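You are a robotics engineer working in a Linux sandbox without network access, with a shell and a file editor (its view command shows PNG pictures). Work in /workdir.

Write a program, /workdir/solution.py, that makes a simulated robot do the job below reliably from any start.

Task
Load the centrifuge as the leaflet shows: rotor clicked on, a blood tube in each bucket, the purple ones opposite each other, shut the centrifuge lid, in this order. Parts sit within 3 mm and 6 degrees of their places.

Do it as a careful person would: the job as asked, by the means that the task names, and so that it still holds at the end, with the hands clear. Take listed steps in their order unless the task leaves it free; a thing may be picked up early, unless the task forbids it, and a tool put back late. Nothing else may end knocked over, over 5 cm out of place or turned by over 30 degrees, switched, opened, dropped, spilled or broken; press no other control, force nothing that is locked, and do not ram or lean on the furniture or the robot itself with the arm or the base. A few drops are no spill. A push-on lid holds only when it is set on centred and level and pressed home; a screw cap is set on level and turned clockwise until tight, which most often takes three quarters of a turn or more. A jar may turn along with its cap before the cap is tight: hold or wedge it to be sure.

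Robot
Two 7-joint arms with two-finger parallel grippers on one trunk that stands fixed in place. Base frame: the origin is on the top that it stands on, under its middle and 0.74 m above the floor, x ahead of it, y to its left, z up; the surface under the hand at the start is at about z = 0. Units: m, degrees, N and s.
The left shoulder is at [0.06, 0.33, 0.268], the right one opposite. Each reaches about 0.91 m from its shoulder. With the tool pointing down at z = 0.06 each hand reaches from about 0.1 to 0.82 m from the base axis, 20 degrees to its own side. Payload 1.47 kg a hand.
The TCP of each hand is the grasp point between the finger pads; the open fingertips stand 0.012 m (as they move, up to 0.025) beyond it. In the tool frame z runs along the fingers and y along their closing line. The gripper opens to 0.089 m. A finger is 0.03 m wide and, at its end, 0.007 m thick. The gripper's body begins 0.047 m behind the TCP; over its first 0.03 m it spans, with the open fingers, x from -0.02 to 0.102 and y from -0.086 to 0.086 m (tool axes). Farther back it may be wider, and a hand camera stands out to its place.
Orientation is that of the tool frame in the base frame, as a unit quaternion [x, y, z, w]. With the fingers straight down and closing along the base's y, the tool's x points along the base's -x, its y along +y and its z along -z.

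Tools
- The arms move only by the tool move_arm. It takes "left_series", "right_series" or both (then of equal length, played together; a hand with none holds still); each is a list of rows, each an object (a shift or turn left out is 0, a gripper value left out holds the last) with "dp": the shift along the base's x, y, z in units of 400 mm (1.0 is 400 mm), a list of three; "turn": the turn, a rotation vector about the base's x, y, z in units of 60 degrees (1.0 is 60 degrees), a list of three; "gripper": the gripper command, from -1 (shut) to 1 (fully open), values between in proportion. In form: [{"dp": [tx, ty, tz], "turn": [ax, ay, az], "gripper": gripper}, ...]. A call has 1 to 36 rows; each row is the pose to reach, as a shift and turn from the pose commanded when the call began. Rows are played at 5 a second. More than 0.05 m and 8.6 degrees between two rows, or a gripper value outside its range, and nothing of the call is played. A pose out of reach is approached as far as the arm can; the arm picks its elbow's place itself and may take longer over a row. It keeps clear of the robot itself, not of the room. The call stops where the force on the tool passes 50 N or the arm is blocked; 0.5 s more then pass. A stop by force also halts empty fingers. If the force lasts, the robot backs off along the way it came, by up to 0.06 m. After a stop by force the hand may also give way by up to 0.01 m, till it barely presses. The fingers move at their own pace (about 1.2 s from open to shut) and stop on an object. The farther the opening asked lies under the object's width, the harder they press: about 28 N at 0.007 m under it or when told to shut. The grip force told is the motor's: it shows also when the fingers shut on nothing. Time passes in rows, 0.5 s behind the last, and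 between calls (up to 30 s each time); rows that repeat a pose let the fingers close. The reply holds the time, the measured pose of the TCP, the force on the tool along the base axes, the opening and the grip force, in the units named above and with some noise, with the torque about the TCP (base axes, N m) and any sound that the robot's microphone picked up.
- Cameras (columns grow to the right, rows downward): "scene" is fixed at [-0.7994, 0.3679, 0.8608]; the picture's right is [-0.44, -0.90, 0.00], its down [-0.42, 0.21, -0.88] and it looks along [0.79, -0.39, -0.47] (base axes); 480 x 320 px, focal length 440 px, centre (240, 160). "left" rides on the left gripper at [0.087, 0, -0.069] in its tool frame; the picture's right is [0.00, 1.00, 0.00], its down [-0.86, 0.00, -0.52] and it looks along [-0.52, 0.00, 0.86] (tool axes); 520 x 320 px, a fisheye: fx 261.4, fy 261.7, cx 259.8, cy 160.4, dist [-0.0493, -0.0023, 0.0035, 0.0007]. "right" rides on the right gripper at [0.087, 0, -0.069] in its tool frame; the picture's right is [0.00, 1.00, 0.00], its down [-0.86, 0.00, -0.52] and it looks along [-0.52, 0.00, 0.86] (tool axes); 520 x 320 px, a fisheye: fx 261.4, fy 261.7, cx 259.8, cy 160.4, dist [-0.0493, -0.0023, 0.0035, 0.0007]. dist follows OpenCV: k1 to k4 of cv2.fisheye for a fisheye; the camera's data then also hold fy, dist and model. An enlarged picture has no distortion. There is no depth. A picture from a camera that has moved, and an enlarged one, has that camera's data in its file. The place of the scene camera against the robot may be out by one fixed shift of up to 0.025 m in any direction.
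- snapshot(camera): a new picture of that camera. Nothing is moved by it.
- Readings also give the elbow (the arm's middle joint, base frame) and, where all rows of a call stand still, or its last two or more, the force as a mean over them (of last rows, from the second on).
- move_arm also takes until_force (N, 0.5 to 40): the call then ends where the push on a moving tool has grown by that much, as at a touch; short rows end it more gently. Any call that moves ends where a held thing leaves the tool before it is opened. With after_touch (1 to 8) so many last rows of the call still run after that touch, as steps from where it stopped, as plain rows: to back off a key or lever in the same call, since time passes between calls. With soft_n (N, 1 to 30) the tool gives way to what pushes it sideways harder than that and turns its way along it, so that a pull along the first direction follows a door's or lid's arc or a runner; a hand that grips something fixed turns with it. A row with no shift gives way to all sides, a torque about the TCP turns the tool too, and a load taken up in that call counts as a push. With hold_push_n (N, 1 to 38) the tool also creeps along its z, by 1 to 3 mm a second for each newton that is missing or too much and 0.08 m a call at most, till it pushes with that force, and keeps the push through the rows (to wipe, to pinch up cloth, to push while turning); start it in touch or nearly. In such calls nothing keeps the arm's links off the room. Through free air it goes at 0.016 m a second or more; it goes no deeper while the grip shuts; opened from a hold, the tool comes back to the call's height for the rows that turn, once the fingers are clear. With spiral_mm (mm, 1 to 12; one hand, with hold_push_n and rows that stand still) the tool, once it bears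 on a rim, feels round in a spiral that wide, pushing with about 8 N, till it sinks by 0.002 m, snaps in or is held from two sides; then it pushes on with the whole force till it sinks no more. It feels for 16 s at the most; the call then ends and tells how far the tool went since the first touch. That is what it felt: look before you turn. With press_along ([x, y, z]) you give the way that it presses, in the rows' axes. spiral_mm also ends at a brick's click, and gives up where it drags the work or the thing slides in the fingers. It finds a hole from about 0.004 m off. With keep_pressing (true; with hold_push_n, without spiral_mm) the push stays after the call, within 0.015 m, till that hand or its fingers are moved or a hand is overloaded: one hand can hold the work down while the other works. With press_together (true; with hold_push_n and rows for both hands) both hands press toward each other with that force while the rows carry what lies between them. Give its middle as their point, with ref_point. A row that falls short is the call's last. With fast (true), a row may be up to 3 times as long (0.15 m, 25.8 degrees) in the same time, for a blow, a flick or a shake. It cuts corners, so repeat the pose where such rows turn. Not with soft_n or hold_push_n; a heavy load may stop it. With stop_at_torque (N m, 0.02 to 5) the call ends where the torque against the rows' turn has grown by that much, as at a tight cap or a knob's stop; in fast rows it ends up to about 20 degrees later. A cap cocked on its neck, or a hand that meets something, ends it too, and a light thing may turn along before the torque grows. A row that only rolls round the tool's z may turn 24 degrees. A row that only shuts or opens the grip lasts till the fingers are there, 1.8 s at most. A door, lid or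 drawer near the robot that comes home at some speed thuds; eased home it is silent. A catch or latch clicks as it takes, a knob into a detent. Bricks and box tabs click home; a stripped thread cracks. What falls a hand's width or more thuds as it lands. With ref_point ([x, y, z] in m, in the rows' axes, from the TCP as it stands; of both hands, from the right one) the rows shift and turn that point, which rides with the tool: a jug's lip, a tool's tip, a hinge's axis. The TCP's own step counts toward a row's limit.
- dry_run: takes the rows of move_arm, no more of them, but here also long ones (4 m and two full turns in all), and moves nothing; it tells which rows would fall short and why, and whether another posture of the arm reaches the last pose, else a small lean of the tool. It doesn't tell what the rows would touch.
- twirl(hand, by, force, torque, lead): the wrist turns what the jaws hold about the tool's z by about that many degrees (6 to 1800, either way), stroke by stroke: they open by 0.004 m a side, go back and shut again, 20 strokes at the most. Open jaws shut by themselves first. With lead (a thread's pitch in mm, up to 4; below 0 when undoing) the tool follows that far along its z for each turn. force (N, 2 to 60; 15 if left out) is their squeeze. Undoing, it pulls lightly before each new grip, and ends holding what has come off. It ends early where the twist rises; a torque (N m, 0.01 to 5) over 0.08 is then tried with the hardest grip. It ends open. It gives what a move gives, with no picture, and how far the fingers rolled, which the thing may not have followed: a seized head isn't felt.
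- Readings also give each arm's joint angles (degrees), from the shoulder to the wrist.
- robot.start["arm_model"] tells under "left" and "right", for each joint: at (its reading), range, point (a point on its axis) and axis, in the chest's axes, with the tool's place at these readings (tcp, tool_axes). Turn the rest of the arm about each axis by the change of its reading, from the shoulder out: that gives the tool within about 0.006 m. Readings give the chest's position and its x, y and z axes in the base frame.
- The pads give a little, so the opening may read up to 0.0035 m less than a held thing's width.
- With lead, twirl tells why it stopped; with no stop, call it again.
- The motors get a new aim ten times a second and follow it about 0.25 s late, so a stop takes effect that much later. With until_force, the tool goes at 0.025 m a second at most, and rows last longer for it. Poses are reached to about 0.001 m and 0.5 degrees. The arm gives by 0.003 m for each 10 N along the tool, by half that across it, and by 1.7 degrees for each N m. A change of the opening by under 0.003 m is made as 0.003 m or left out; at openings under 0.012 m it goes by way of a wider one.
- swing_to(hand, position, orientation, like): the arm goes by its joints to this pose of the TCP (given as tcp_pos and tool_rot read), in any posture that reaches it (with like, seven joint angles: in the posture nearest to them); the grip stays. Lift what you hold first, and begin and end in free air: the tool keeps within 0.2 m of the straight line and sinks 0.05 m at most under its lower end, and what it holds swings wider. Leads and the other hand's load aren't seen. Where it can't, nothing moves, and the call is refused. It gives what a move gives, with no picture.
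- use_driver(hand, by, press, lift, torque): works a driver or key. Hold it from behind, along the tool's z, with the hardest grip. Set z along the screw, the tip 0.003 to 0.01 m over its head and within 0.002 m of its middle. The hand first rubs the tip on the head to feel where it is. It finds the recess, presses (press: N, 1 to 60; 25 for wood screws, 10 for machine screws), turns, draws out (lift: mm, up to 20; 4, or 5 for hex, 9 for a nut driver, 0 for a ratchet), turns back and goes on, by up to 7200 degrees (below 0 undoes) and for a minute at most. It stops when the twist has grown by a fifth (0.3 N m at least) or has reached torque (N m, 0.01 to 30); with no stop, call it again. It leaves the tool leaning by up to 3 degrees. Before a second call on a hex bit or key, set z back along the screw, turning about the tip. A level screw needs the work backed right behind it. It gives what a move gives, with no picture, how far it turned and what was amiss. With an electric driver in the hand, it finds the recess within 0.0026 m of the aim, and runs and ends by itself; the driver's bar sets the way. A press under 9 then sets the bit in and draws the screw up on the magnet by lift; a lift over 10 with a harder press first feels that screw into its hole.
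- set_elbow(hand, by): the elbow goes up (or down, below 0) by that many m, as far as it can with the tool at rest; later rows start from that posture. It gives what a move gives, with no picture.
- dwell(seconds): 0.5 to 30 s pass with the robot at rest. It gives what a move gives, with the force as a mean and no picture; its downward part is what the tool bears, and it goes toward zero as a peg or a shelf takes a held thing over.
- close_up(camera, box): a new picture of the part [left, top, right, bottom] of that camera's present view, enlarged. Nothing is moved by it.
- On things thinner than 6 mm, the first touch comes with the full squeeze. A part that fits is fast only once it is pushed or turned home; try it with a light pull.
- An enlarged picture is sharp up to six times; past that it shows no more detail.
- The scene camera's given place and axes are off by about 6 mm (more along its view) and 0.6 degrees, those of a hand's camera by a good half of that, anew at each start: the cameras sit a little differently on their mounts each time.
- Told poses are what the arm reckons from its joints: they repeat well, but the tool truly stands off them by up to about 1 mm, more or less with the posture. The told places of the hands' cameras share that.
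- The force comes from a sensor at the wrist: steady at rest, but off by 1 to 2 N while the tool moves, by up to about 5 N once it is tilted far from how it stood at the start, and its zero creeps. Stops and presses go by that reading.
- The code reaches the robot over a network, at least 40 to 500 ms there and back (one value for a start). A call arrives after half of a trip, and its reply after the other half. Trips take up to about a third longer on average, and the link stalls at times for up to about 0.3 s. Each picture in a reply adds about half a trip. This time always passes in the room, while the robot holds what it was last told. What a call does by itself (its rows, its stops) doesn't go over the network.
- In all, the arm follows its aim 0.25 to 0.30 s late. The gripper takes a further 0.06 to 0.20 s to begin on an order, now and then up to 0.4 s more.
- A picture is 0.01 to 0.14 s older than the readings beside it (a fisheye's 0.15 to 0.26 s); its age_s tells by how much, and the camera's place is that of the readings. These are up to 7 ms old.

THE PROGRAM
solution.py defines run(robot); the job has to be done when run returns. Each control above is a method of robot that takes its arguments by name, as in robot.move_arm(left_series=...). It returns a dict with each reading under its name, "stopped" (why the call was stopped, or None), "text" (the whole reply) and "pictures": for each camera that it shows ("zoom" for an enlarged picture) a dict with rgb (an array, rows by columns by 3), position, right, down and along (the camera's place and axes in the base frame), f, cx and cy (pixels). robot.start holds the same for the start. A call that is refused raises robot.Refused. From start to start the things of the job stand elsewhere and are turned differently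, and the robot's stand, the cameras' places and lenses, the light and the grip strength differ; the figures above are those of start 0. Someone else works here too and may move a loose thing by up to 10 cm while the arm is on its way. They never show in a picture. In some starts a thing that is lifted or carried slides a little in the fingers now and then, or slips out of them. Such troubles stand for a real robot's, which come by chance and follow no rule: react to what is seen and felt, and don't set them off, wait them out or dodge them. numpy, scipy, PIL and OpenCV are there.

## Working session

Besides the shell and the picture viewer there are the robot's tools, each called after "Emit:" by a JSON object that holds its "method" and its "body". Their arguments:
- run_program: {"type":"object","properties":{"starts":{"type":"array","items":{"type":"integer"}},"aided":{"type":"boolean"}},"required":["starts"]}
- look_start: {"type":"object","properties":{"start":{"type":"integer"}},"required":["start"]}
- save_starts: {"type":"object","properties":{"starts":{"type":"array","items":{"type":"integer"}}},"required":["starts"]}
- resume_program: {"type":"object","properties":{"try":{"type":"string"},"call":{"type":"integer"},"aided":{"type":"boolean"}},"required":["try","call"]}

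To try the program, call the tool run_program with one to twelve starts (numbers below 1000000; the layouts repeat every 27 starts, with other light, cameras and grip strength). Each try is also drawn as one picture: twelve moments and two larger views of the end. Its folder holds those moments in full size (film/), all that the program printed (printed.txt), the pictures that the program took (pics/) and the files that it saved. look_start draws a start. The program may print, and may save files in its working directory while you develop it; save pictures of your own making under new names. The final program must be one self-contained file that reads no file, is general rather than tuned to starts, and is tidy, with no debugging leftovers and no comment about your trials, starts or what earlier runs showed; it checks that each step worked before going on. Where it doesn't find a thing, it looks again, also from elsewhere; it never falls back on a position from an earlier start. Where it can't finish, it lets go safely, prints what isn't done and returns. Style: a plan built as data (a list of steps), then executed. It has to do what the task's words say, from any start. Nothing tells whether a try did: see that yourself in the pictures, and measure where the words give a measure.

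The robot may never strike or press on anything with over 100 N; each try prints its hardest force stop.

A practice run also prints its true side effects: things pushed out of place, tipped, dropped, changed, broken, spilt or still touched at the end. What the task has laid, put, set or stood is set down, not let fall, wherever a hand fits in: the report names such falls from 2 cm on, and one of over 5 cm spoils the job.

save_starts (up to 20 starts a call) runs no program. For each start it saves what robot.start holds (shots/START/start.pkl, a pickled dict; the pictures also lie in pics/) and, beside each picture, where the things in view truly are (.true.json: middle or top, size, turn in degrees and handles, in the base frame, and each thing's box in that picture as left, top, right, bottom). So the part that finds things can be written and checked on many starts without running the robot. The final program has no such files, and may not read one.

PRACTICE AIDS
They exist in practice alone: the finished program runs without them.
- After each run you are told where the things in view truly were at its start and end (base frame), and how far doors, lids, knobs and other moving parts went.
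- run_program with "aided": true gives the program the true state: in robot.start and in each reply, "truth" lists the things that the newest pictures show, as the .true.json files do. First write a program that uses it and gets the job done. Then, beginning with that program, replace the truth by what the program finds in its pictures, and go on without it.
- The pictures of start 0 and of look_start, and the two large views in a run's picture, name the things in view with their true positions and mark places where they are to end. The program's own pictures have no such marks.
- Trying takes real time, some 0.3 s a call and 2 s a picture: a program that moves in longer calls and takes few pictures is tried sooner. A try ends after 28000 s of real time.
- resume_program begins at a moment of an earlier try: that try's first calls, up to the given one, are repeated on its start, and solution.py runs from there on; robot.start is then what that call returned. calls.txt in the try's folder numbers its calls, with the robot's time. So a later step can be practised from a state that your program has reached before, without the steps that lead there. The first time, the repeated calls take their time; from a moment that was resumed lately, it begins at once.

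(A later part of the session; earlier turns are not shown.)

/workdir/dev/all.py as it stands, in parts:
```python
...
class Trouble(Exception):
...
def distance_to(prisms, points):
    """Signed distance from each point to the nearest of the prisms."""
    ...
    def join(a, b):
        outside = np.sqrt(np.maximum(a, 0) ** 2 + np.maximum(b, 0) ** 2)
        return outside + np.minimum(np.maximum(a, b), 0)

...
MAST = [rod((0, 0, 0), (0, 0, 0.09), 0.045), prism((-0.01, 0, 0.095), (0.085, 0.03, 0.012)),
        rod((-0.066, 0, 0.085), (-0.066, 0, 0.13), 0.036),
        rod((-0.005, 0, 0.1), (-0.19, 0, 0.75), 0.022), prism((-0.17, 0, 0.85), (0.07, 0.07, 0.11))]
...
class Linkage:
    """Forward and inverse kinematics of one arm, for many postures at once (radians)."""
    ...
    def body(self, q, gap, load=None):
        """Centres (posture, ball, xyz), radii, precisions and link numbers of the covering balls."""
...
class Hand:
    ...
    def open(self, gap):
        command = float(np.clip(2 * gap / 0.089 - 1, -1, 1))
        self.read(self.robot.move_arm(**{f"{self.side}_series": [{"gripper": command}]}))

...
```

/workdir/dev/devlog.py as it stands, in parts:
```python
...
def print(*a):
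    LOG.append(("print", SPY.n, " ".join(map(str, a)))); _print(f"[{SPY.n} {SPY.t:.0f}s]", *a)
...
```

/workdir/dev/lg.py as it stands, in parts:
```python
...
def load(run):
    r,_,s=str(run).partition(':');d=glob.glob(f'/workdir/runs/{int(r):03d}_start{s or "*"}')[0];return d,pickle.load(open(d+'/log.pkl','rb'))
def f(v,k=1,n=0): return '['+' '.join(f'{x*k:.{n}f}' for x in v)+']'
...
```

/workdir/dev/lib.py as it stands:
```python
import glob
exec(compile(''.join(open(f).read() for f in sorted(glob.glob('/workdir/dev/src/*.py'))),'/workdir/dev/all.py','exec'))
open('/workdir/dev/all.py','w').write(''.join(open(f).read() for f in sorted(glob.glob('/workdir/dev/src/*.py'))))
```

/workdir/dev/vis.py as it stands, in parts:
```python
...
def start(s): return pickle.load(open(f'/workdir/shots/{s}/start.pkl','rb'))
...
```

View /workdir/v/m1.png

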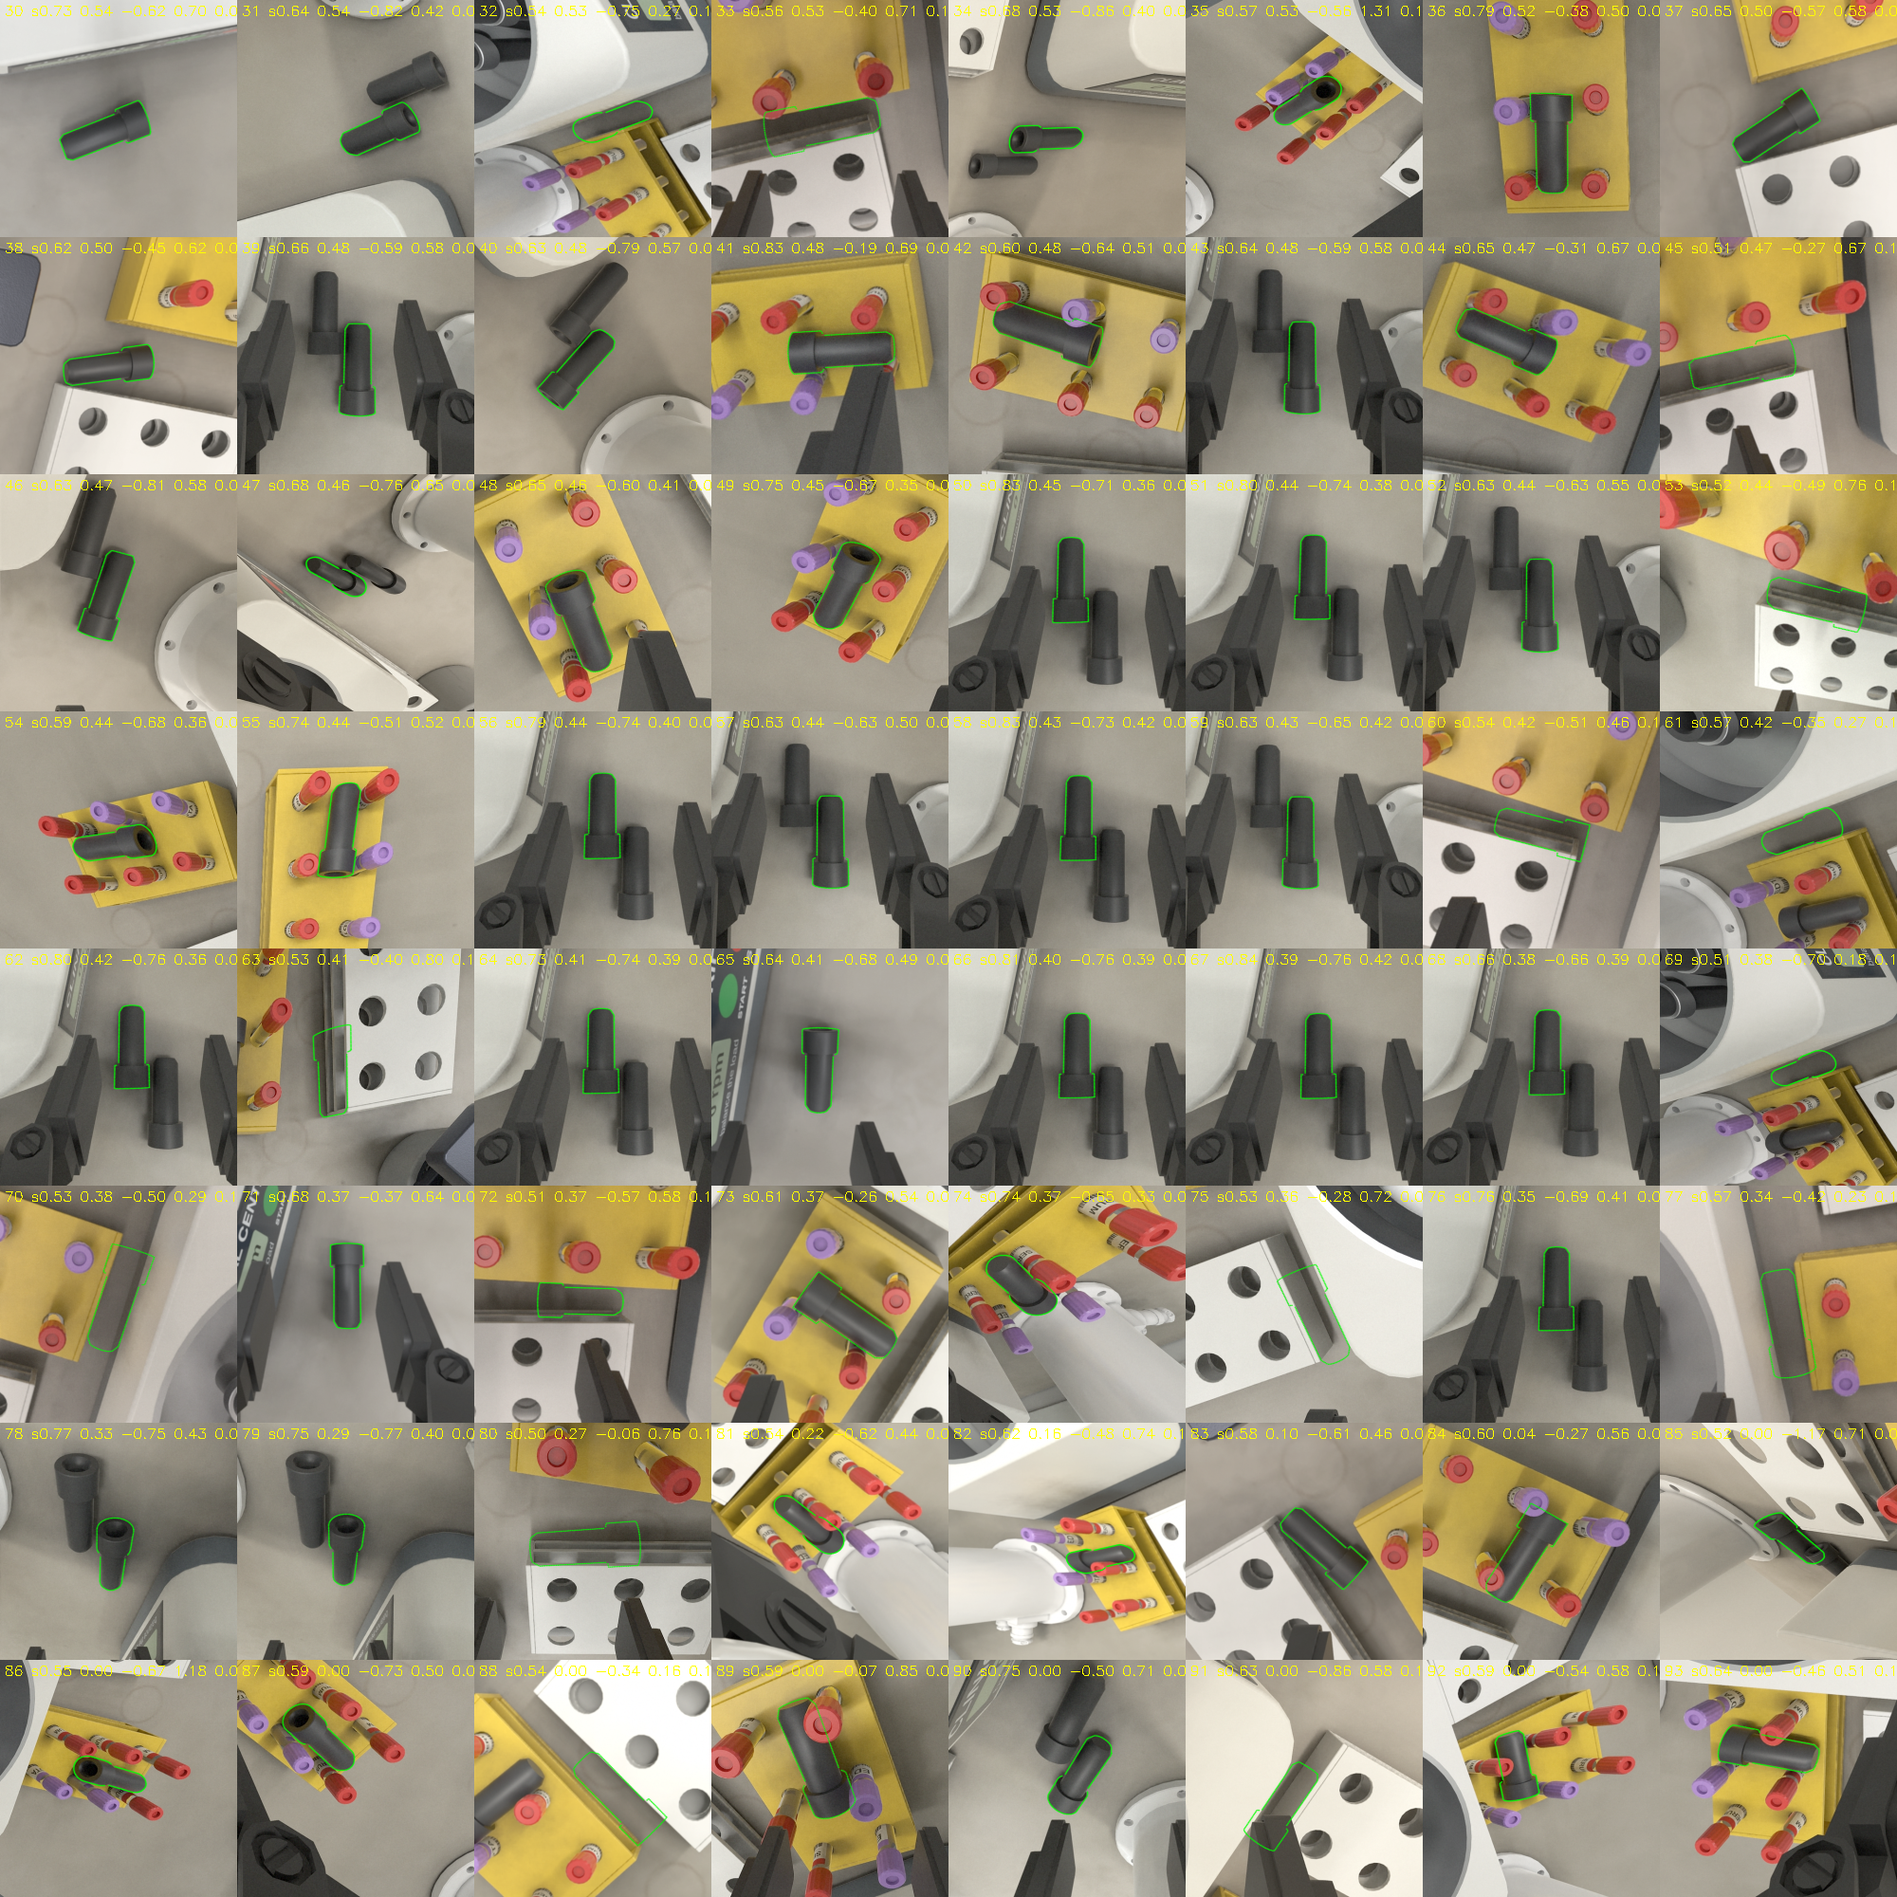

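```bash
cd /workdir/dev; python3 t56.py > /dev/null; cat > t61.py <<'E'
from lib import *
import pickle,vis
from lg import f
R=pickle.load(open('/tmp/t56.pkl','rb'));st=vis.start(26);K={s[0]:Linkage(st,s) for s in('left','right')}
seen=set()
for x in sorted(R,key=lambda x:x[9]):
    if x[9]>0.047 and x[0]!='refused': continue
    key=(x[0],tuple((x[11]/3).round()))
    if key in seen: continue
    seen.add(key)
    c,r,_,l=K[x[3]].body(np.radians(x[11])[None],0.04);c=c[0]
    D=np.array([np.where(l>=2,distance_to([m],c)-r,9) for m in MAST])
    print(x[0][:3],*x[1:4],f'arm {x[4]*1000:.0f}',' '.join(f'{d.min()*1000:.0f}/{d.argmin()}' for d in D),f(x[11]),f(c[D.min(0).argmin()],1000))
E
python3 t61.py; python3 lg.py 31:27026 2>/dev/null | grep -A22 "chosen bucket \[-" | grep -v "waiting\|swing \|snapshot\|close_up" | cut -c1-150 | tail -40
```

```text
cal 029_start10810 176 r arm 235 27/52 6/38 79/55 42/36 299/25 [88 -29 0 161 -0 49 148] [84 -28 112]
ref 032_start81026 534 r arm 32 231/59 230/36 220/36 12/25 225/23 [106 37 0 83 -7 55 49] [-53 64 449]
ref 032_start81026 789 r arm 44 198/19 181/19 176/19 16/24 289/25 [92 59 54 64 -82 114 124] [-64 81 403]
ref 032_start81026 564 r arm 64 235/37 199/37 192/37 14/25 222/23 [101 36 9 82 -5 55 -136] [-50 61 461]
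ref 032_start81026 557 r arm 35 215/37 186/37 179/37 12/25 225/23 [106 37 0 83 -7 55 -131] [-53 64 449]
ref 032_start81026 793 r arm 41 198/19 181/19 175/19 15/24 288/25 [93 59 53 63 -81 112 124] [-67 80 403]
ref 027_start7910 180 r arm 46 207/19 190/19 183/19 16/25 219/27 [86 58 75 63 -90 121 117] [-81 80 464]
ref 032_start81026 530 r arm 66 291/59 280/36 268/36 15/25 210/23 [103 36 6 77 -4 53 40] [-52 62 477]
ref 032_start81026 791 r arm 49 184/52 186/52 170/59 19/24 262/25 [92 55 50 62 -69 117 120] [-53 76 430]
cal 029_start10822 119 r arm 158 50/38 15/38 114/36 58/36 284/25 [82 -20 0 154 -0 47 82] [94 10 113]
ref 032_start81026 788 r arm 89 209/54 182/59 174/59 18/25 254/25 [84 57 68 70 -74 109 153] [-76 83 440]
cal 032_start81026 528 r arm 77 279/53 247/52 235/52 18/25 137/25 [105 18 6 86 2 67 74] [-48 -17 563]
ref 032_start81026 559 r arm 43 235/37 210/37 201/37 18/25 226/23 [105 39 2 78 -5 51 -147] [-55 72 451]
ref 032_start81026 536 r arm 40 276/59 275/59 262/59 23/25 223/23 [101 37 7 79 -8 49 55] [-43 68 463]
cal 032_start81026 556 r arm 46 226/45 211/37 201/37 20/25 211/23 [102 34 5 81 -4 63 -122] [-41 57 477]
ref 031_start27026 231 r arm 70 183/19 165/19 162/20 20/24 302/17 [90 62 57 67 -85 104 128] [-60 86 380]
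ref 027_start7910 182 r arm 38 177/19 159/19 157/20 23/24 306/17 [90 63 57 66 -86 104 128] [-58 89 375]
cal 027_start7708 72 r arm 326 60/54 57/54 74/51 23/51 345/32 [119 -56 -29 171 -26 64 -36] [-28 -63 215]
cal 032_start81004 514 r arm 245 58/54 23/54 81/51 22/51 299/25 [80 -27 0 159 0 48 -100] [19 -31 214]
cal 032_start81026 538 r arm 41 255/59 252/59 238/59 24/25 215/23 [102 36 5 78 1 58 50] [-42 65 474]
ref 032_start81026 196 r arm 68 241/38 224/45 218/45 25/24 240/23 [106 47 0 63 -6 76 -42] [-38 68 454]
cal 029_start10825 143 r arm 151 47/38 23/52 99/38 64/38 253/17 [80 1 0 130 11 64 29] [96 22 125]
ref 027_start7910 186 r arm 34 195/59 181/19 171/59 23/24 292/17 [91 59 52 64 -77 110 130] [-53 85 400]
cal 032_start81026 533 r arm 48 281/59 265/36 252/36 27/25 221/23 [102 37 4 78 -5 54 34] [-40 69 466]
cal 027_start7809 162 l arm 194 60/38 26/38 128/38 83/38 280/24 [77 -14 0 148 10 48 70] [103 8 119]
cal 029_start10810 171 r arm 283 42/52 23/52 93/59 60/52 342/25 [83 -42 0 170 4 44 155] [59 -54 122]
cal 032_start81009 128 l arm 244 27/54 27/54 52/58 29/59 320/25 [96 -38 0 166 -0 52 21] [14 60 117]
cal 029_start10809 124 l arm 237 26/54 25/40 55/58 28/51 315/25 [95 -36 0 165 -0 51 5] [60 59 116]
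cal 032_start81015 131 l arm 237 34/54 28/54 70/59 44/59 318/25 [90 -37 0 165 0 52 -0] [37 60 120]
cal 032_start81004 1041 r arm 190 69/52 30/52 120/59 81/59 271/24 [79 -10 0 144 0 46 124] [108 32 119]
cal 029_start10810 196 r arm 175 64/52 29/52 126/52 72/36 265/24 [82 -13 0 145 -0 48 82] [100 11 130]
cal 027_start7102 64 l arm 212 44/54 30/54 73/59 34/59 282/25 [81 -22 0 153 7 66 17] [58 64 116]
cal 032_start81009 127 l arm 244 74/54 63/54 69/54 31/59 290/32 [96 -43 0 160 -0 63 21] [-26 61 231]
cal 032_start81026 230 r arm 43 240/51 237/51 221/51 30/17 256/24 [102 53 4 49 0 83 157] [-32 -80 404]
ref 031_start27026 194 r arm 56 222/51 221/51 205/51 27/24 244/23 [106 49 0 59 -4 79 152] [-40 73 450]
ref 031_start27026 197 r arm 57 257/51 253/19 235/16 29/17 235/24 [106 52 0 46 -4 89 152] [-46 -87 407]
cal 029_start10822 238 l arm 35 220/8 214/8 225/8 130/51 26/30 [-2 -38 39 64 0 148 -84] [-48 121 828]
cal 032_start81004 472 r arm 241 87/36 63/36 106/36 29/32 264/24 [93 -16 0 152 -31 69 160] [29 -2 337]
cal 031_start27001 726 l arm 190 294/8 298/8 285/8 32/37 43/35 [99 -37 12 92 11 108 -11] [-137 67 675]
cal 029_start10822 408 l arm 161 266/8 269/8 255/8 131/64 35/32 [75 8 38 41 -31 100 -12] [-19 -13 882]
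cal 032_start81026 529 r arm 63 278/59 256/59 240/59 30/25 175/25 [97 27 12 80 7 63 75] [-29 29 530]
cal 032_start81026 790 r arm 51 275/9 273/19 257/10 33/25 158/26 [83 41 56 62 -57 98 115] [-37 49 540]
cal 032_start81004 834 r arm 315 207/51 190/51 173/51 33/37 291/32 [134 -52 -41 144 12 98 17] [-9 -46 324]
ref 032_start81026 231 r arm 57 241/51 240/51 225/51 32/17 258/23 [103 52 3 54 2 74 150] [-35 -83 409]
cal 031_start27026 234 r arm 57 279/9 268/19 260/10 34/25 140/27 [87 42 53 54 -62 103 124] [-40 51 549]
cal 027_start8011 78 r arm 112 60/38 28/38 107/45 78/45 259/24 [83 -6 0 140 -0 46 8] [84 60 119]
cal 029_start10824 80 r arm 329 42/38 47/38 52/41 30/36 321/32 [111 -42 0 168 -0 54 156] [-53 -78 235]
cal 032_start81009 126 l arm 243 131/54 115/54 112/54 34/59 242/32 [94 -44 0 151 0 73 21] [-17 52 288]
cal 029_start21621 22 r arm 49 284/8 288/8 274/8 32/51 31/32 [90 -6 11 75 -4 95 -134] [-23 49 780]
cal 032_start81018 53 r arm 293 48/37 36/37 61/37 35/37 291/25 [95 -29 0 160 3 80 4] [29 -59 154]
cal 032_start81001 183 l arm 317 299/8 303/8 290/8 51/37 31/35 [102 -20 9 67 3 136 -21] [-85 96 701]
cal 031_start27026 230 r arm 89 230/52 213/52 192/52 31/25 164/25 [82 40 56 65 -44 110 94] [-38 46 539]
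cal 032_start81026 561 r arm 50 246/37 219/37 209/37 35/25 234/23 [100 40 7 75 4 55 -151] [-37 80 455]
cal 032_start81004 986 r arm 335 244/8 247/8 234/8 107/51 37/32 [59 -42 26 92 1 127 -99] [-62 -143 773]
cal 032_start81004 916 r arm 179 72/40 37/40 114/37 70/37 275/24 [78 -12 0 146 0 46 -72] [115 14 119]
cal 031_start54021 174 l arm 169 271/8 274/8 260/8 37/37 36/32 [81 -35 23 89 0 121 -41] [-93 151 788]
cal 029_start21621 227 r arm 46 235/45 227/45 207/45 34/32 215/23 [83 3 14 127 -38 -3 -50] [-34 77 447]
cal 031_start27018 71 r arm 85 68/38 42/38 96/45 62/45 249/23 [85 -2 0 135 -0 46 -35] [83 73 123]
cal 031_start27026 232 r arm 47 275/9 276/10 259/10 31/25 169/26 [83 40 52 66 -60 96 124] [-38 51 530]
cal 031_start27026 236 r arm 67 236/19 217/19 217/19 32/25 216/25 [87 52 59 58 -64 96 125] [-57 85 481]
cal 029_start10824 79 r arm 296 132/38 121/38 104/38 33/36 221/32 [111 -49 0 154 0 75 156] [-52 -80 339]
cal 027_start7203 618 l arm 218 218/8 219/8 215/8 114/30 38/30 [23 -30 45 84 0 117 138] [-16 66 756]
cal 027_start7506 79 r arm 88 40/38 33/38 77/45 53/45 244/23 [89 -4 0 138 -0 46 -1] [44 67 118]
cal 032_start81021 11 l arm 276 249/8 251/8 238/8 41/36 32/32 [63 -44 38 96 6 110 -154] [-174 148 741]
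cal 029_start10822 237 l arm 33 220/8 214/8 226/8 126/30 34/30 [-3 -37 45 70 9 143 -49] [-21 79 802]
cal 032_start81026 203 r arm 60 294/8 298/8 285/8 73/45 37/31 [97 9 5 63 -4 111 -42] [-23 99 727]
cal 032_start81004 1032 l arm 392 220/8 220/8 216/8 145/31 34/32 [26 -39 38 67 -47 124 78] [-82 148 867]
cal 032_start81026 586 l arm 331 280/8 284/8 270/8 100/45 35/50 [88 -28 16 77 -12 118 -127] [-57 94 765]
cal 032_start81026 537 r arm 81 250/36 226/36 214/36 38/25 236/23 [93 35 15 85 22 57 -4] [-18 63 461]
cal 032_start81004 280 r arm 206 331/8 295/52 273/52 30/29 115/27 [129 -10 14 113 -13 60 51] [-195 -77 578]
cal 032_start81026 531 r arm 66 292/8 289/59 274/59 34/25 183/25 [94 30 17 77 -0 56 66] [-27 41 522]
cal 032_start81004 400 l arm 388 284/8 287/8 274/8 38/51 57/32 [91 -37 32 107 19 105 61] [-157 73 520]
cal 027_start8113 116 r arm 101 46/38 33/52 92/45 66/38 249/23 [87 -5 0 139 -0 46 12] [101 56 118]
cal 029_start21621 228 r arm 91 278/8 282/8 268/8 100/31 35/32 [86 -10 12 89 -23 73 -33] [-19 54 739]
cal 029_start10821 250 r arm 268 261/8 264/8 251/8 127/51 35/32 [73 -18 27 61 -27 137 -105] [-33 -114 861]
cal 032_start81021 205 r arm 298 307/8 312/8 300/8 108/54 38/59 [109 -25 -7 65 9 110 -132] [-52 -63 763]
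cal 029_start10810 37 l arm 87 310/8 315/8 303/8 95/29 38/29 [110 0 49 70 0 103 -136] [-242 148 751]
cal 031_start54021 24 r arm 237 294/8 299/8 285/8 133/52 46/52 [99 -28 -8 61 30 113 -139] [-66 -108 749]
cal 032_start81026 799 r arm 169 269/8 272/8 258/8 155/36 35/36 [79 -24 24 57 -24 97 112] [-50 -107 850]
cal 027_start7708 114 r arm 86 52/38 43/38 88/45 62/45 244/24 [88 -4 0 137 -0 46 -2] [52 74 124]
cal 032_start81026 383 r arm 245 319/8 324/8 312/8 54/38 35/48 [119 -43 7 104 -21 87 102] [-68 -108 693]
cal 027_start7304 101 r arm 83 51/38 38/38 77/45 46/45 243/23 [88 -1 0 135 0 46 -32] [61 72 116]
cal 031_start27026 228 r arm 204 275/8 278/8 264/8 117/52 39/52 [83 -7 14 27 9 117 150] [-56 -52 770]
ref 032_start81026 226 r arm 55 265/51 261/19 245/51 35/24 236/24 [103 49 6 53 -1 77 142] [-30 71 466]
cal 029_start10822 464 r arm 293 264/8 267/8 253/8 36/51 68/35 [76 -46 28 95 1 108 -21] [-139 -73 653]
cal 031_start27026 240 r arm 71 248/19 227/19 230/19 37/25 207/25 [86 50 57 58 -63 100 124] [-47 82 492]
cal 029_start21621 255 r arm 74 154/59 135/59 156/59 41/32 231/25 [89 -10 3 138 -40 28 122] [3 47 434]
cal 032_start81026 525 r arm 53 289/38 268/38 278/38 38/32 96/30 [147 -34 -23 119 -28 128 129] [-42 -42 588]
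cal 032_start81015 152 l arm 70 44/38 45/38 73/52 43/36 221/23 [94 4 0 127 5 55 30] [5 -79 241]
cal 032_start81023 54 r arm 331 60/51 57/51 54/37 39/32 308/25 [106 -36 0 164 1 82 1] [-10 -86 348]
cal 032_start81026 195 r arm 48 265/38 255/38 240/38 39/25 175/25 [96 32 14 70 -13 79 -19] [-26 47 531]
cal 027_start7001 134 r arm 334 58/38 67/41 68/45 41/45 324/32 [114 -45 0 169 -7 61 133] [4 -67 179]
cal 032_start81021 10 l arm 227 242/8 245/8 232/8 85/45 39/32 [57 -50 27 103 -1 105 -146] [-79 152 754]
cal 032_start81026 558 r arm 52 257/37 228/37 219/37 40/25 241/23 [95 40 15 76 -3 51 -145] [-29 80 455]
cal 027_start7304 131 l arm 67 40/52 36/38 67/52 45/36 225/23 [93 4 0 128 3 56 16] [48 -70 115]
cal 032_start81026 792 r arm 49 259/19 238/19 243/19 37/25 193/26 [82 48 63 62 -65 95 112] [-39 70 507]
cal 032_start81026 563 r arm 70 236/45 220/45 211/45 34/25 229/23 [94 36 16 81 12 60 -137] [-27 66 468]
cal 032_start81026 601 l arm 373 257/40 236/40 214/40 37/32 116/32 [102 -39 14 129 15 104 -36] [-97 95 580]
cal 032_start81026 492 r arm 60 236/59 219/36 208/36 39/25 242/17 [85 37 29 87 -26 55 47] [-15 64 453]
cal 031_start27012 184 r arm 121 70/52 38/52 108/36 54/31 231/23 [93 -2 0 135 -24 50 109] [90 66 124]
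cal 029_start10824 155 r arm 391 241/8 244/8 232/8 95/45 36/37 [56 -32 39 56 0 128 44] [-60 -108 780]
cal 032_start81026 708 l arm 144 191/52 174/52 174/52 44/59 175/32 [97 -36 2 136 -13 84 33] [4 20 338]
cal 031_start27001 652 r arm 255 289/8 293/8 279/8 41/51 52/51 [95 -39 15 93 18 109 -4] [-153 -81 670]
cal 029_start21621 296 r arm 259 323/8 329/8 317/8 135/54 43/52 [122 -26 9 53 -16 109 -112] [-70 -107 783]
cal 032_start81021 26 r arm 171 309/8 314/8 301/8 84/38 39/36 [110 -22 24 68 0 104 -134] [-185 -136 766]
cal 029_start10822 352 r arm 210 323/8 329/8 317/8 42/40 91/45 [123 -61 -8 127 9 64 50] [-93 -52 577]
cal 032_start81021 27 l arm 208 256/8 258/8 245/8 81/32 39/32 [69 -48 33 109 -16 112 -149] [-129 142 695]
cal 032_start81026 576 l arm 371 304/8 309/8 296/8 105/38 41/38 [106 -12 34 48 0 105 -87] [-262 109 730]
cal 031_start27023 53 r arm 335 64/51 60/51 53/37 40/32 310/25 [107 -37 0 164 1 82 1] [-13 -89 352]
cal 032_start81004 807 r arm 248 277/8 280/8 267/8 57/52 39/36 [86 -38 24 90 0 106 -139] [-87 -108 688]
cal 031_start54021 25 r arm 230 298/8 303/8 289/8 104/52 44/52 [102 -29 5 61 24 102 -120] [-145 -119 778]
cal 032_start81026 473 r arm 59 211/45 201/45 190/45 41/25 256/24 [91 46 29 70 -38 79 -55] [-40 92 443]
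cal 029_start10809 123 l arm 237 73/54 61/40 68/54 38/61 292/32 [95 -41 0 159 -0 62 5] [3 69 248]
cal 027_start7203 412 r arm 458 295/8 299/8 286/8 124/51 36/51 [99 -23 2 62 -3 110 -102] [-72 -118 759]
cal 029_start10812 188 r arm 126 72/38 37/38 104/45 67/45 283/23 [80 -13 0 152 17 26 -39] [98 62 120]
cal 032_start81026 800 r arm 260 272/8 275/8 262/8 117/38 44/41 [82 -28 26 59 -8 116 117] [-59 -96 721]
cal 031_start27018 50 r arm 308 118/37 102/37 101/37 42/37 299/30 [96 -45 0 160 2 83 6] [28 -49 227]
cal 029_start10822 81 r arm 238 135/54 125/54 121/54 41/51 238/32 [100 -54 0 156 0 78 -65] [-66 -82 320]
cal 032_start81004 401 l arm 409 280/8 283/8 270/8 41/51 60/32 [88 -43 28 109 15 105 63] [-98 75 546]
cal 032_start81026 560 r arm 45 228/37 206/37 193/37 40/25 232/23 [97 39 11 75 -2 61 -157] [-29 78 464]
cal 032_start81026 354 r arm 190 87/54 49/56 120/59 83/59 288/23 [77 -12 0 152 20 25 135] [118 58 131]
cal 032_start81001 76 l arm 282 64/52 47/53 118/52 85/52 387/25 [95 -43 -29 167 -2 58 75] [81 81 116]
cal 027_start7203 674 r arm 280 296/8 300/8 287/8 122/45 47/32 [100 -27 5 85 -18 104 60] [-15 -106 824]
cal 032_start81021 170 r arm 387 296/8 300/8 287/8 95/36 39/36 [100 -25 22 68 5 117 -154] [-140 -136 745]
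cal 032_start81026 264 l arm 326 152/40 141/40 144/40 39/37 236/32 [101 -47 -5 149 -1 88 -64] [-48 78 328]
cal 032_start81009 136 l arm 243 131/54 115/54 114/54 37/59 244/32 [93 -44 0 151 0 73 19] [-13 53 288]
cal 027_start7405 57 l arm 188 263/40 247/40 228/39 45/45 116/32 [97 -14 0 108 3 83 115] [-19 -21 420]
cal 032_start81026 197 r arm 64 296/8 284/38 266/38 42/25 147/25 [97 33 15 59 -13 89 -19] [-28 41 559]
cal 031_start54021 177 r arm 444 289/8 293/8 280/8 135/53 43/59 [95 -25 6 56 4 116 -140] [-67 -112 782]
cal 029_start21621 169 r arm 386 289/8 293/8 280/8 138/53 46/59 [95 -25 6 55 4 116 -140] [-67 -116 787]
cal 032_start81004 846 l arm 313 273/8 277/8 263/8 82/36 38/34 [83 -36 18 92 -3 109 126] [-47 127 723]
cal 031_start27001 616 r arm 261 265/8 268/8 255/8 93/36 42/32 [77 -40 17 102 -5 102 126] [-34 -128 763]
cal 031_start27001 574 l arm 461 345/8 352/8 344/8 75/45 41/32 [144 -20 0 83 0 117 0] [-179 157 786]
cal 031_start27018 51 r arm 323 74/37 61/37 72/37 41/37 339/25 [97 -45 0 168 2 75 6] [26 -63 180]
cal 032_start81026 223 r arm 56 227/51 220/51 201/51 41/24 235/24 [102 47 5 57 -1 87 160] [-21 69 470]
cal 029_start10810 256 r arm 139 73/54 38/54 105/59 67/59 253/24 [83 -4 0 136 -0 48 143] [96 60 128]
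cal 032_start81026 13 l arm 363 267/8 270/8 257/8 103/52 36/55 [78 -31 24 64 0 110 135] [-64 83 719]
cal 032_start81018 193 l arm 169 297/8 302/8 288/8 45/51 65/32 [101 -26 0 87 0 119 -46] [-71 33 621]
cal 032_start81026 585 l arm 362 291/8 295/8 281/8 81/45 41/36 [96 -29 20 76 -8 120 -132] [-58 119 720]
cal 027_start8011 122 l arm 240 216/54 199/40 182/54 40/51 169/32 [94 -31 0 129 0 82 -38] [-30 -54 408]
cal 032_start81004 99 r arm 323 47/38 54/38 74/41 48/36 330/32 [104 -48 0 171 0 57 134] [8 -88 117]
cal 029_start10804 95 r arm 323 46/38 53/38 76/41 48/36 331/32 [103 -48 0 171 -0 57 133] [12 -88 117]
cal 032_start81026 496 r arm 315 356/8 362/8 358/8 47/37 41/35 [159 -26 -25 72 -20 125 -26] [-53 -50 705]
cal 031_start27012 62 l arm 303 57/51 44/51 73/51 46/51 298/25 [93 -32 0 161 2 81 3] [39 63 160]
cal 029_start10810 34 l arm 49 241/8 243/8 231/8 144/40 49/45 [54 0 74 10 -16 142 -108] [-55 109 798]
cal 029_start10822 339 l arm 65 305/8 310/8 297/8 112/36 47/36 [106 -1 48 53 0 101 -84] [-289 126 734]
cal 031_start27001 651 r arm 192 282/8 286/8 272/8 77/37 46/37 [90 -39 5 93 18 109 -4] [-61 -48 689]
cal 029_start10822 82 r arm 271 48/54 54/54 79/56 45/51 333/32 [100 -49 0 171 -0 58 -65] [-66 -82 217]
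cal 027_start7809 71 r arm 341 76/51 68/51 62/37 45/51 346/32 [132 -54 -29 169 -19 81 19] [3 -81 178]
cal 027_start7203 24 r arm 226 308/8 313/8 301/8 94/36 44/36 [110 -26 17 76 -3 122 -145] [-113 -129 700]
cal 031_start27001 236 l arm 238 298/8 302/8 289/8 50/59 44/62 [102 -36 16 90 0 104 82] [-114 130 692]
cal 031_start27021 195 r arm 315 322/8 327/8 316/8 130/52 46/52 [121 -26 10 54 -12 112 -111] [-86 -119 761]
cal 032_start81021 12 l arm 305 256/8 259/8 245/8 45/36 44/32 [69 -36 49 91 0 108 -134] [-252 158 724]
cal 032_start81026 532 r arm 43 295/8 297/9 281/9 41/25 196/25 [96 33 12 74 -2 55 50] [-22 55 510]
cal 029_start10822 336 l arm 67 279/8 283/8 269/8 142/51 47/51 [86 -2 2 23 4 132 -68] [-34 71 811]
cal 031_start54021 23 r arm 219 288/8 292/8 278/8 131/54 52/54 [94 -25 -12 63 34 108 -139] [-43 -70 750]
cal 032_start81004 987 r arm 345 256/8 258/8 245/8 47/59 42/33 [69 -38 35 88 6 119 -107] [-150 -154 735]
cal 032_start81026 519 r arm 271 351/8 358/8 347/38 83/32 48/29 [152 -29 -4 107 -25 142 122] [-88 -155 720]
cal 032_start81004 284 r arm 307 323/8 329/8 318/8 114/45 48/45 [122 -16 -13 53 25 139 107] [-77 -109 704]
cal 032_start81004 279 r arm 255 268/54 238/54 220/54 46/32 114/29 [102 -33 25 123 12 103 -22] [-178 -109 580]
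cal 032_start81026 491 r arm 123 287/8 290/8 277/8 41/25 125/25 [90 27 29 66 -18 85 47] [-28 10 584]
cal 032_start81026 247 r arm 61 236/19 209/45 203/45 43/25 259/25 [82 53 56 69 -57 86 -39] [-39 94 441]
cal 032_start81026 712 l arm 413 324/8 330/8 319/8 111/37 44/37 [123 -24 20 72 0 99 15] [-256 131 784]
cal 032_start81026 246 r arm 71 164/38 139/38 130/38 40/25 211/25 [81 32 36 86 -14 80 -58] [-14 42 497]
cal 032_start81026 498 r arm 381 347/8 327/38 315/38 43/27 119/22 [144 12 0 97 16 70 -86] [-212 -59 516]
cal 029_start10810 35 l arm 49 243/8 246/8 233/8 121/38 56/38 [56 2 83 12 -8 142 -117] [-100 126 717]
cal 027_start7203 672 r arm 482 303/8 308/8 295/8 132/40 50/40 [106 -26 28 57 -28 117 59] [-80 -121 740]
cal 032_start81026 193 l arm 380 359/8 365/8 362/8 97/37 41/51 [164 -15 -4 55 0 105 84] [-195 130 791]
cal 032_start81018 73 r arm 97 65/38 42/38 111/45 87/45 254/23 [84 -3 0 137 -0 46 9] [78 76 117]
cal 032_start81026 283 r arm 181 310/59 289/64 267/64 44/32 201/30 [116 -38 3 144 39 122 -51] [-94 -112 462]
cal 031_start27001 777 l arm 395 320/8 326/8 314/8 123/37 47/37 [120 -34 10 73 -18 120 -21] [-98 136 761]
cal 032_start81026 220 r arm 313 341/8 348/8 339/8 58/45 43/50 [140 -43 -3 109 -39 96 85] [-79 -103 698]
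cal 032_start81021 206 r arm 342 311/8 316/8 303/8 133/53 43/52 [112 -29 -6 60 14 107 -123] [-59 -95 762]
cal 031_start27012 61 l arm 264 147/54 137/51 130/51 45/51 235/25 [93 -26 0 139 1 97 3] [38 3 263]
cal 032_start81004 278 r arm 270 282/8 286/8 272/8 45/32 85/29 [90 -38 26 118 -1 126 14] [-125 -110 607]
cal 032_start81021 171 r arm 385 294/8 299/8 285/8 102/52 49/36 [99 -28 11 67 2 117 -156] [-48 -125 774]
cal 031_start27004 162 r arm 184 262/8 265/8 251/8 100/45 46/47 [74 -35 19 76 0 112 34] [-51 -109 709]
cal 029_start10810 23 l arm 173 244/8 247/8 234/8 68/37 50/50 [57 5 47 46 0 121 -135] [-36 -59 773]
cal 031_start27026 198 r arm 73 290/12 284/13 272/12 47/25 158/25 [103 44 0 37 0 99 142] [-31 64 547]
cal 029_start10812 61 l arm 224 149/54 135/51 129/51 45/51 239/25 [93 -27 0 140 1 97 3] [38 8 261]
cal 032_start81004 928 l arm 282 310/54 292/52 270/54 43/32 56/32 [127 -34 -5 117 9 111 131] [-83 83 640]
cal 032_start81026 696 l arm 308 57/51 46/51 75/51 50/51 306/25 [94 -34 0 163 9 80 15] [38 71 157]
cal 032_start81004 327 l arm 171 86/38 48/38 131/45 92/45 262/23 [80 -4 0 137 -8 52 130] [126 -41 117]
cal 032_start81026 284 r arm 56 274/59 264/59 244/59 45/32 123/30 [94 -33 9 126 9 128 -83] [-29 -52 549]
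cal 032_start81011 310 l arm 408 271/8 274/8 261/8 134/51 44/37 [81 -32 20 59 -7 118 -38] [-95 133 814]
cal 032_start81026 526 r arm 47 218/38 197/38 206/38 45/32 154/31 [147 -26 -35 121 -37 94 99] [-22 34 554]
cal 029_start10822 309 r arm 15 208/52 205/52 188/52 45/25 149/25 [106 12 0 97 -16 70 86] [-24 -37 559]
cal 029_start10822 260 r arm 221 88/38 51/38 131/45 93/45 303/25 [72 -24 0 157 -0 47 12] [130 -35 116]
cal 031_start27012 83 l arm 124 86/52 47/52 143/59 110/52 243/17 [77 8 0 122 1 68 1] [121 -52 119]
cal 032_start81001 232 l arm 361 289/8 293/8 279/8 147/54 46/51 [95 -37 7 71 4 108 -18] [-70 128 825]
cal 027_start7910 192 r arm 79 236/45 213/19 208/45 46/25 252/25 [82 53 57 67 -65 93 -57] [-37 95 448]
cal 027_start7203 673 r arm 432 302/8 307/8 294/8 143/45 49/45 [105 -26 17 60 -30 116 51] [-51 -103 778]
cal 032_start81026 710 l arm 314 313/8 318/8 306/8 45/51 46/32 [114 -37 8 103 27 104 60] [-136 86 585]
cal 029_start10822 307 r arm 141 129/52 112/52 113/52 43/36 215/25 [92 -18 0 133 0 65 87] [10 45 342]
cal 027_start8113 73 r arm 318 51/54 55/56 65/51 46/51 330/32 [104 -45 0 169 -8 60 -57] [-66 -81 201]
cal 032_start81026 787 r arm 57 261/52 257/52 238/52 47/25 161/27 [76 39 61 69 -58 106 98] [-18 42 543]
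ref 031_start27026 201 r arm 379 305/8 310/8 297/8 172/36 44/32 [106 -2 13 36 -50 133 114] [-20 -113 918]
cal 032_start81023 53 r arm 343 107/51 97/51 84/37 48/32 285/30 [106 -41 0 158 1 93 1] [-10 -86 399]
cal 029_start10822 347 r arm 230 309/8 306/45 302/8 46/32 98/29 [111 -34 5 125 -35 132 41] [-46 -70 570]
cal 027_start7203 166 r arm 300 285/8 289/8 276/8 138/59 47/59 [92 -25 7 56 5 119 -142] [-66 -116 770]
ref 031_start27016 167 l arm 14 251/45 227/45 256/9 134/17 282/17 [78 39 0 78 6 65 75] [73 103 463]
ref 031_start27026 252 r arm 128 225/52 199/52 225/52 130/59 215/25 [78 -19 0 120 0 80 137] [86 8 371]
ref 031_start27004 176 l arm 20 258/45 232/45 256/9 136/17 279/17 [78 38 0 78 6 66 67] [72 106 467]
ref 031_start27016 185 l arm 14 234/45 217/45 260/9 149/17 261/17 [78 32 0 89 6 56 120] [67 127 489]
ref 031_start27023 137 l arm 19 231/45 204/45 260/9 149/17 261/17 [78 32 0 88 7 61 75] [67 127 489]
ref 031_start27004 164 l arm 21 240/45 225/45 260/9 149/17 261/17 [78 32 0 89 6 55 128] [67 127 489]
ref 031_start27016 198 l arm 21 252/45 234/45 261/8 157/17 254/17 [78 29 0 86 6 62 120] [65 139 499]
ref 029_start10822 423 r arm 332 343/8 349/8 341/8 196/51 177/51 [142 -51 0 97 0 134 0] [-67 -222 620]
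   chosen bucket [-93 295] right 6.5 lean 8
189 296s r move_ [-78.0 -133.1 330.3] F[0.5 -0.3 -0.6] g52.9 1r  
194 REFUSED swing_to [106 49 0 59 -4 79 152] it found no way there; nothing moved
196 REFUSED swing_to [106 49 0 59 -4 79 152] it found no way there; nothing moved
197 REFUSED swing_to [106 52 0 46 -4 89 152] it found no way there; nothing moved
199 REFUSED swing_to [106 52 0 46 -4 89 152] it found no way there; nothing moved
  ## hang a bucket in ring 6: no free way for the right arm
  > search
201 REFUSED swing_to [106 -2 13 36 -50 133 114] it found no way there; nothing moved
--
   chosen bucket [-107 291] right 12.1 lean 45
224 352s r move_ [-227.8 -391.4 619.0] F[0.2 -0.5 -0.5] g44.6 1r  
231 REFUSED swing_to [90 62 57 67 -85 104 128] it found no way there; nothing moved
233 REFUSED swing_to [90 62 57 67 -85 104 128] it found no way there; nothing moved
235 REFUSED swing_to [90 62 57 67 -85 104 128] it found no way there; nothing moved
237 REFUSED swing_to [90 62 57 67 -85 104 128] it found no way there; nothing moved
  ## hang a bucket in ring 6: no free way for the right arm
   chosen bucket [-107 291] right 17.2 lean -25
238 375s r move_ [-130.1 301.7 237.9] F[0.2 -0.5 -0.6] g44.6 1r  
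   fit bucket up [-116.2 293.4 64.0] d [0.0 0.0 0.0] tilt 0.0 share 0.00
   fit bucket fallen [-107.7 291.8 13.7] d [-0.7 0.6 0.0] tilt 1.3 share 0.87
245 dry_run None
246 387s r move_ [-100.2 292.9 135.5] F[-0.2 -0.6 -0.5] g45.4 1r [-1 -0 0] 
247 392s r move_ [-100.2 293.4 32.1] F[0.0 -0.4 -0.4] g44.6 22r [0 0 -103]until_force=6 
248 393s r move_ [-100.0 293.4 32.2] F[-0.2 -0.6 -0.3] g27.4 1r  
249 396s r move_ [-100.0 293.0 199.7] F[-0.6 -0.4 -1.0] g26.6 9r [0 0 168] 
  > set_down
252 REFUSED swing_to [78 -19 0 120 0 80 137] it found no way there; nothing moved
```

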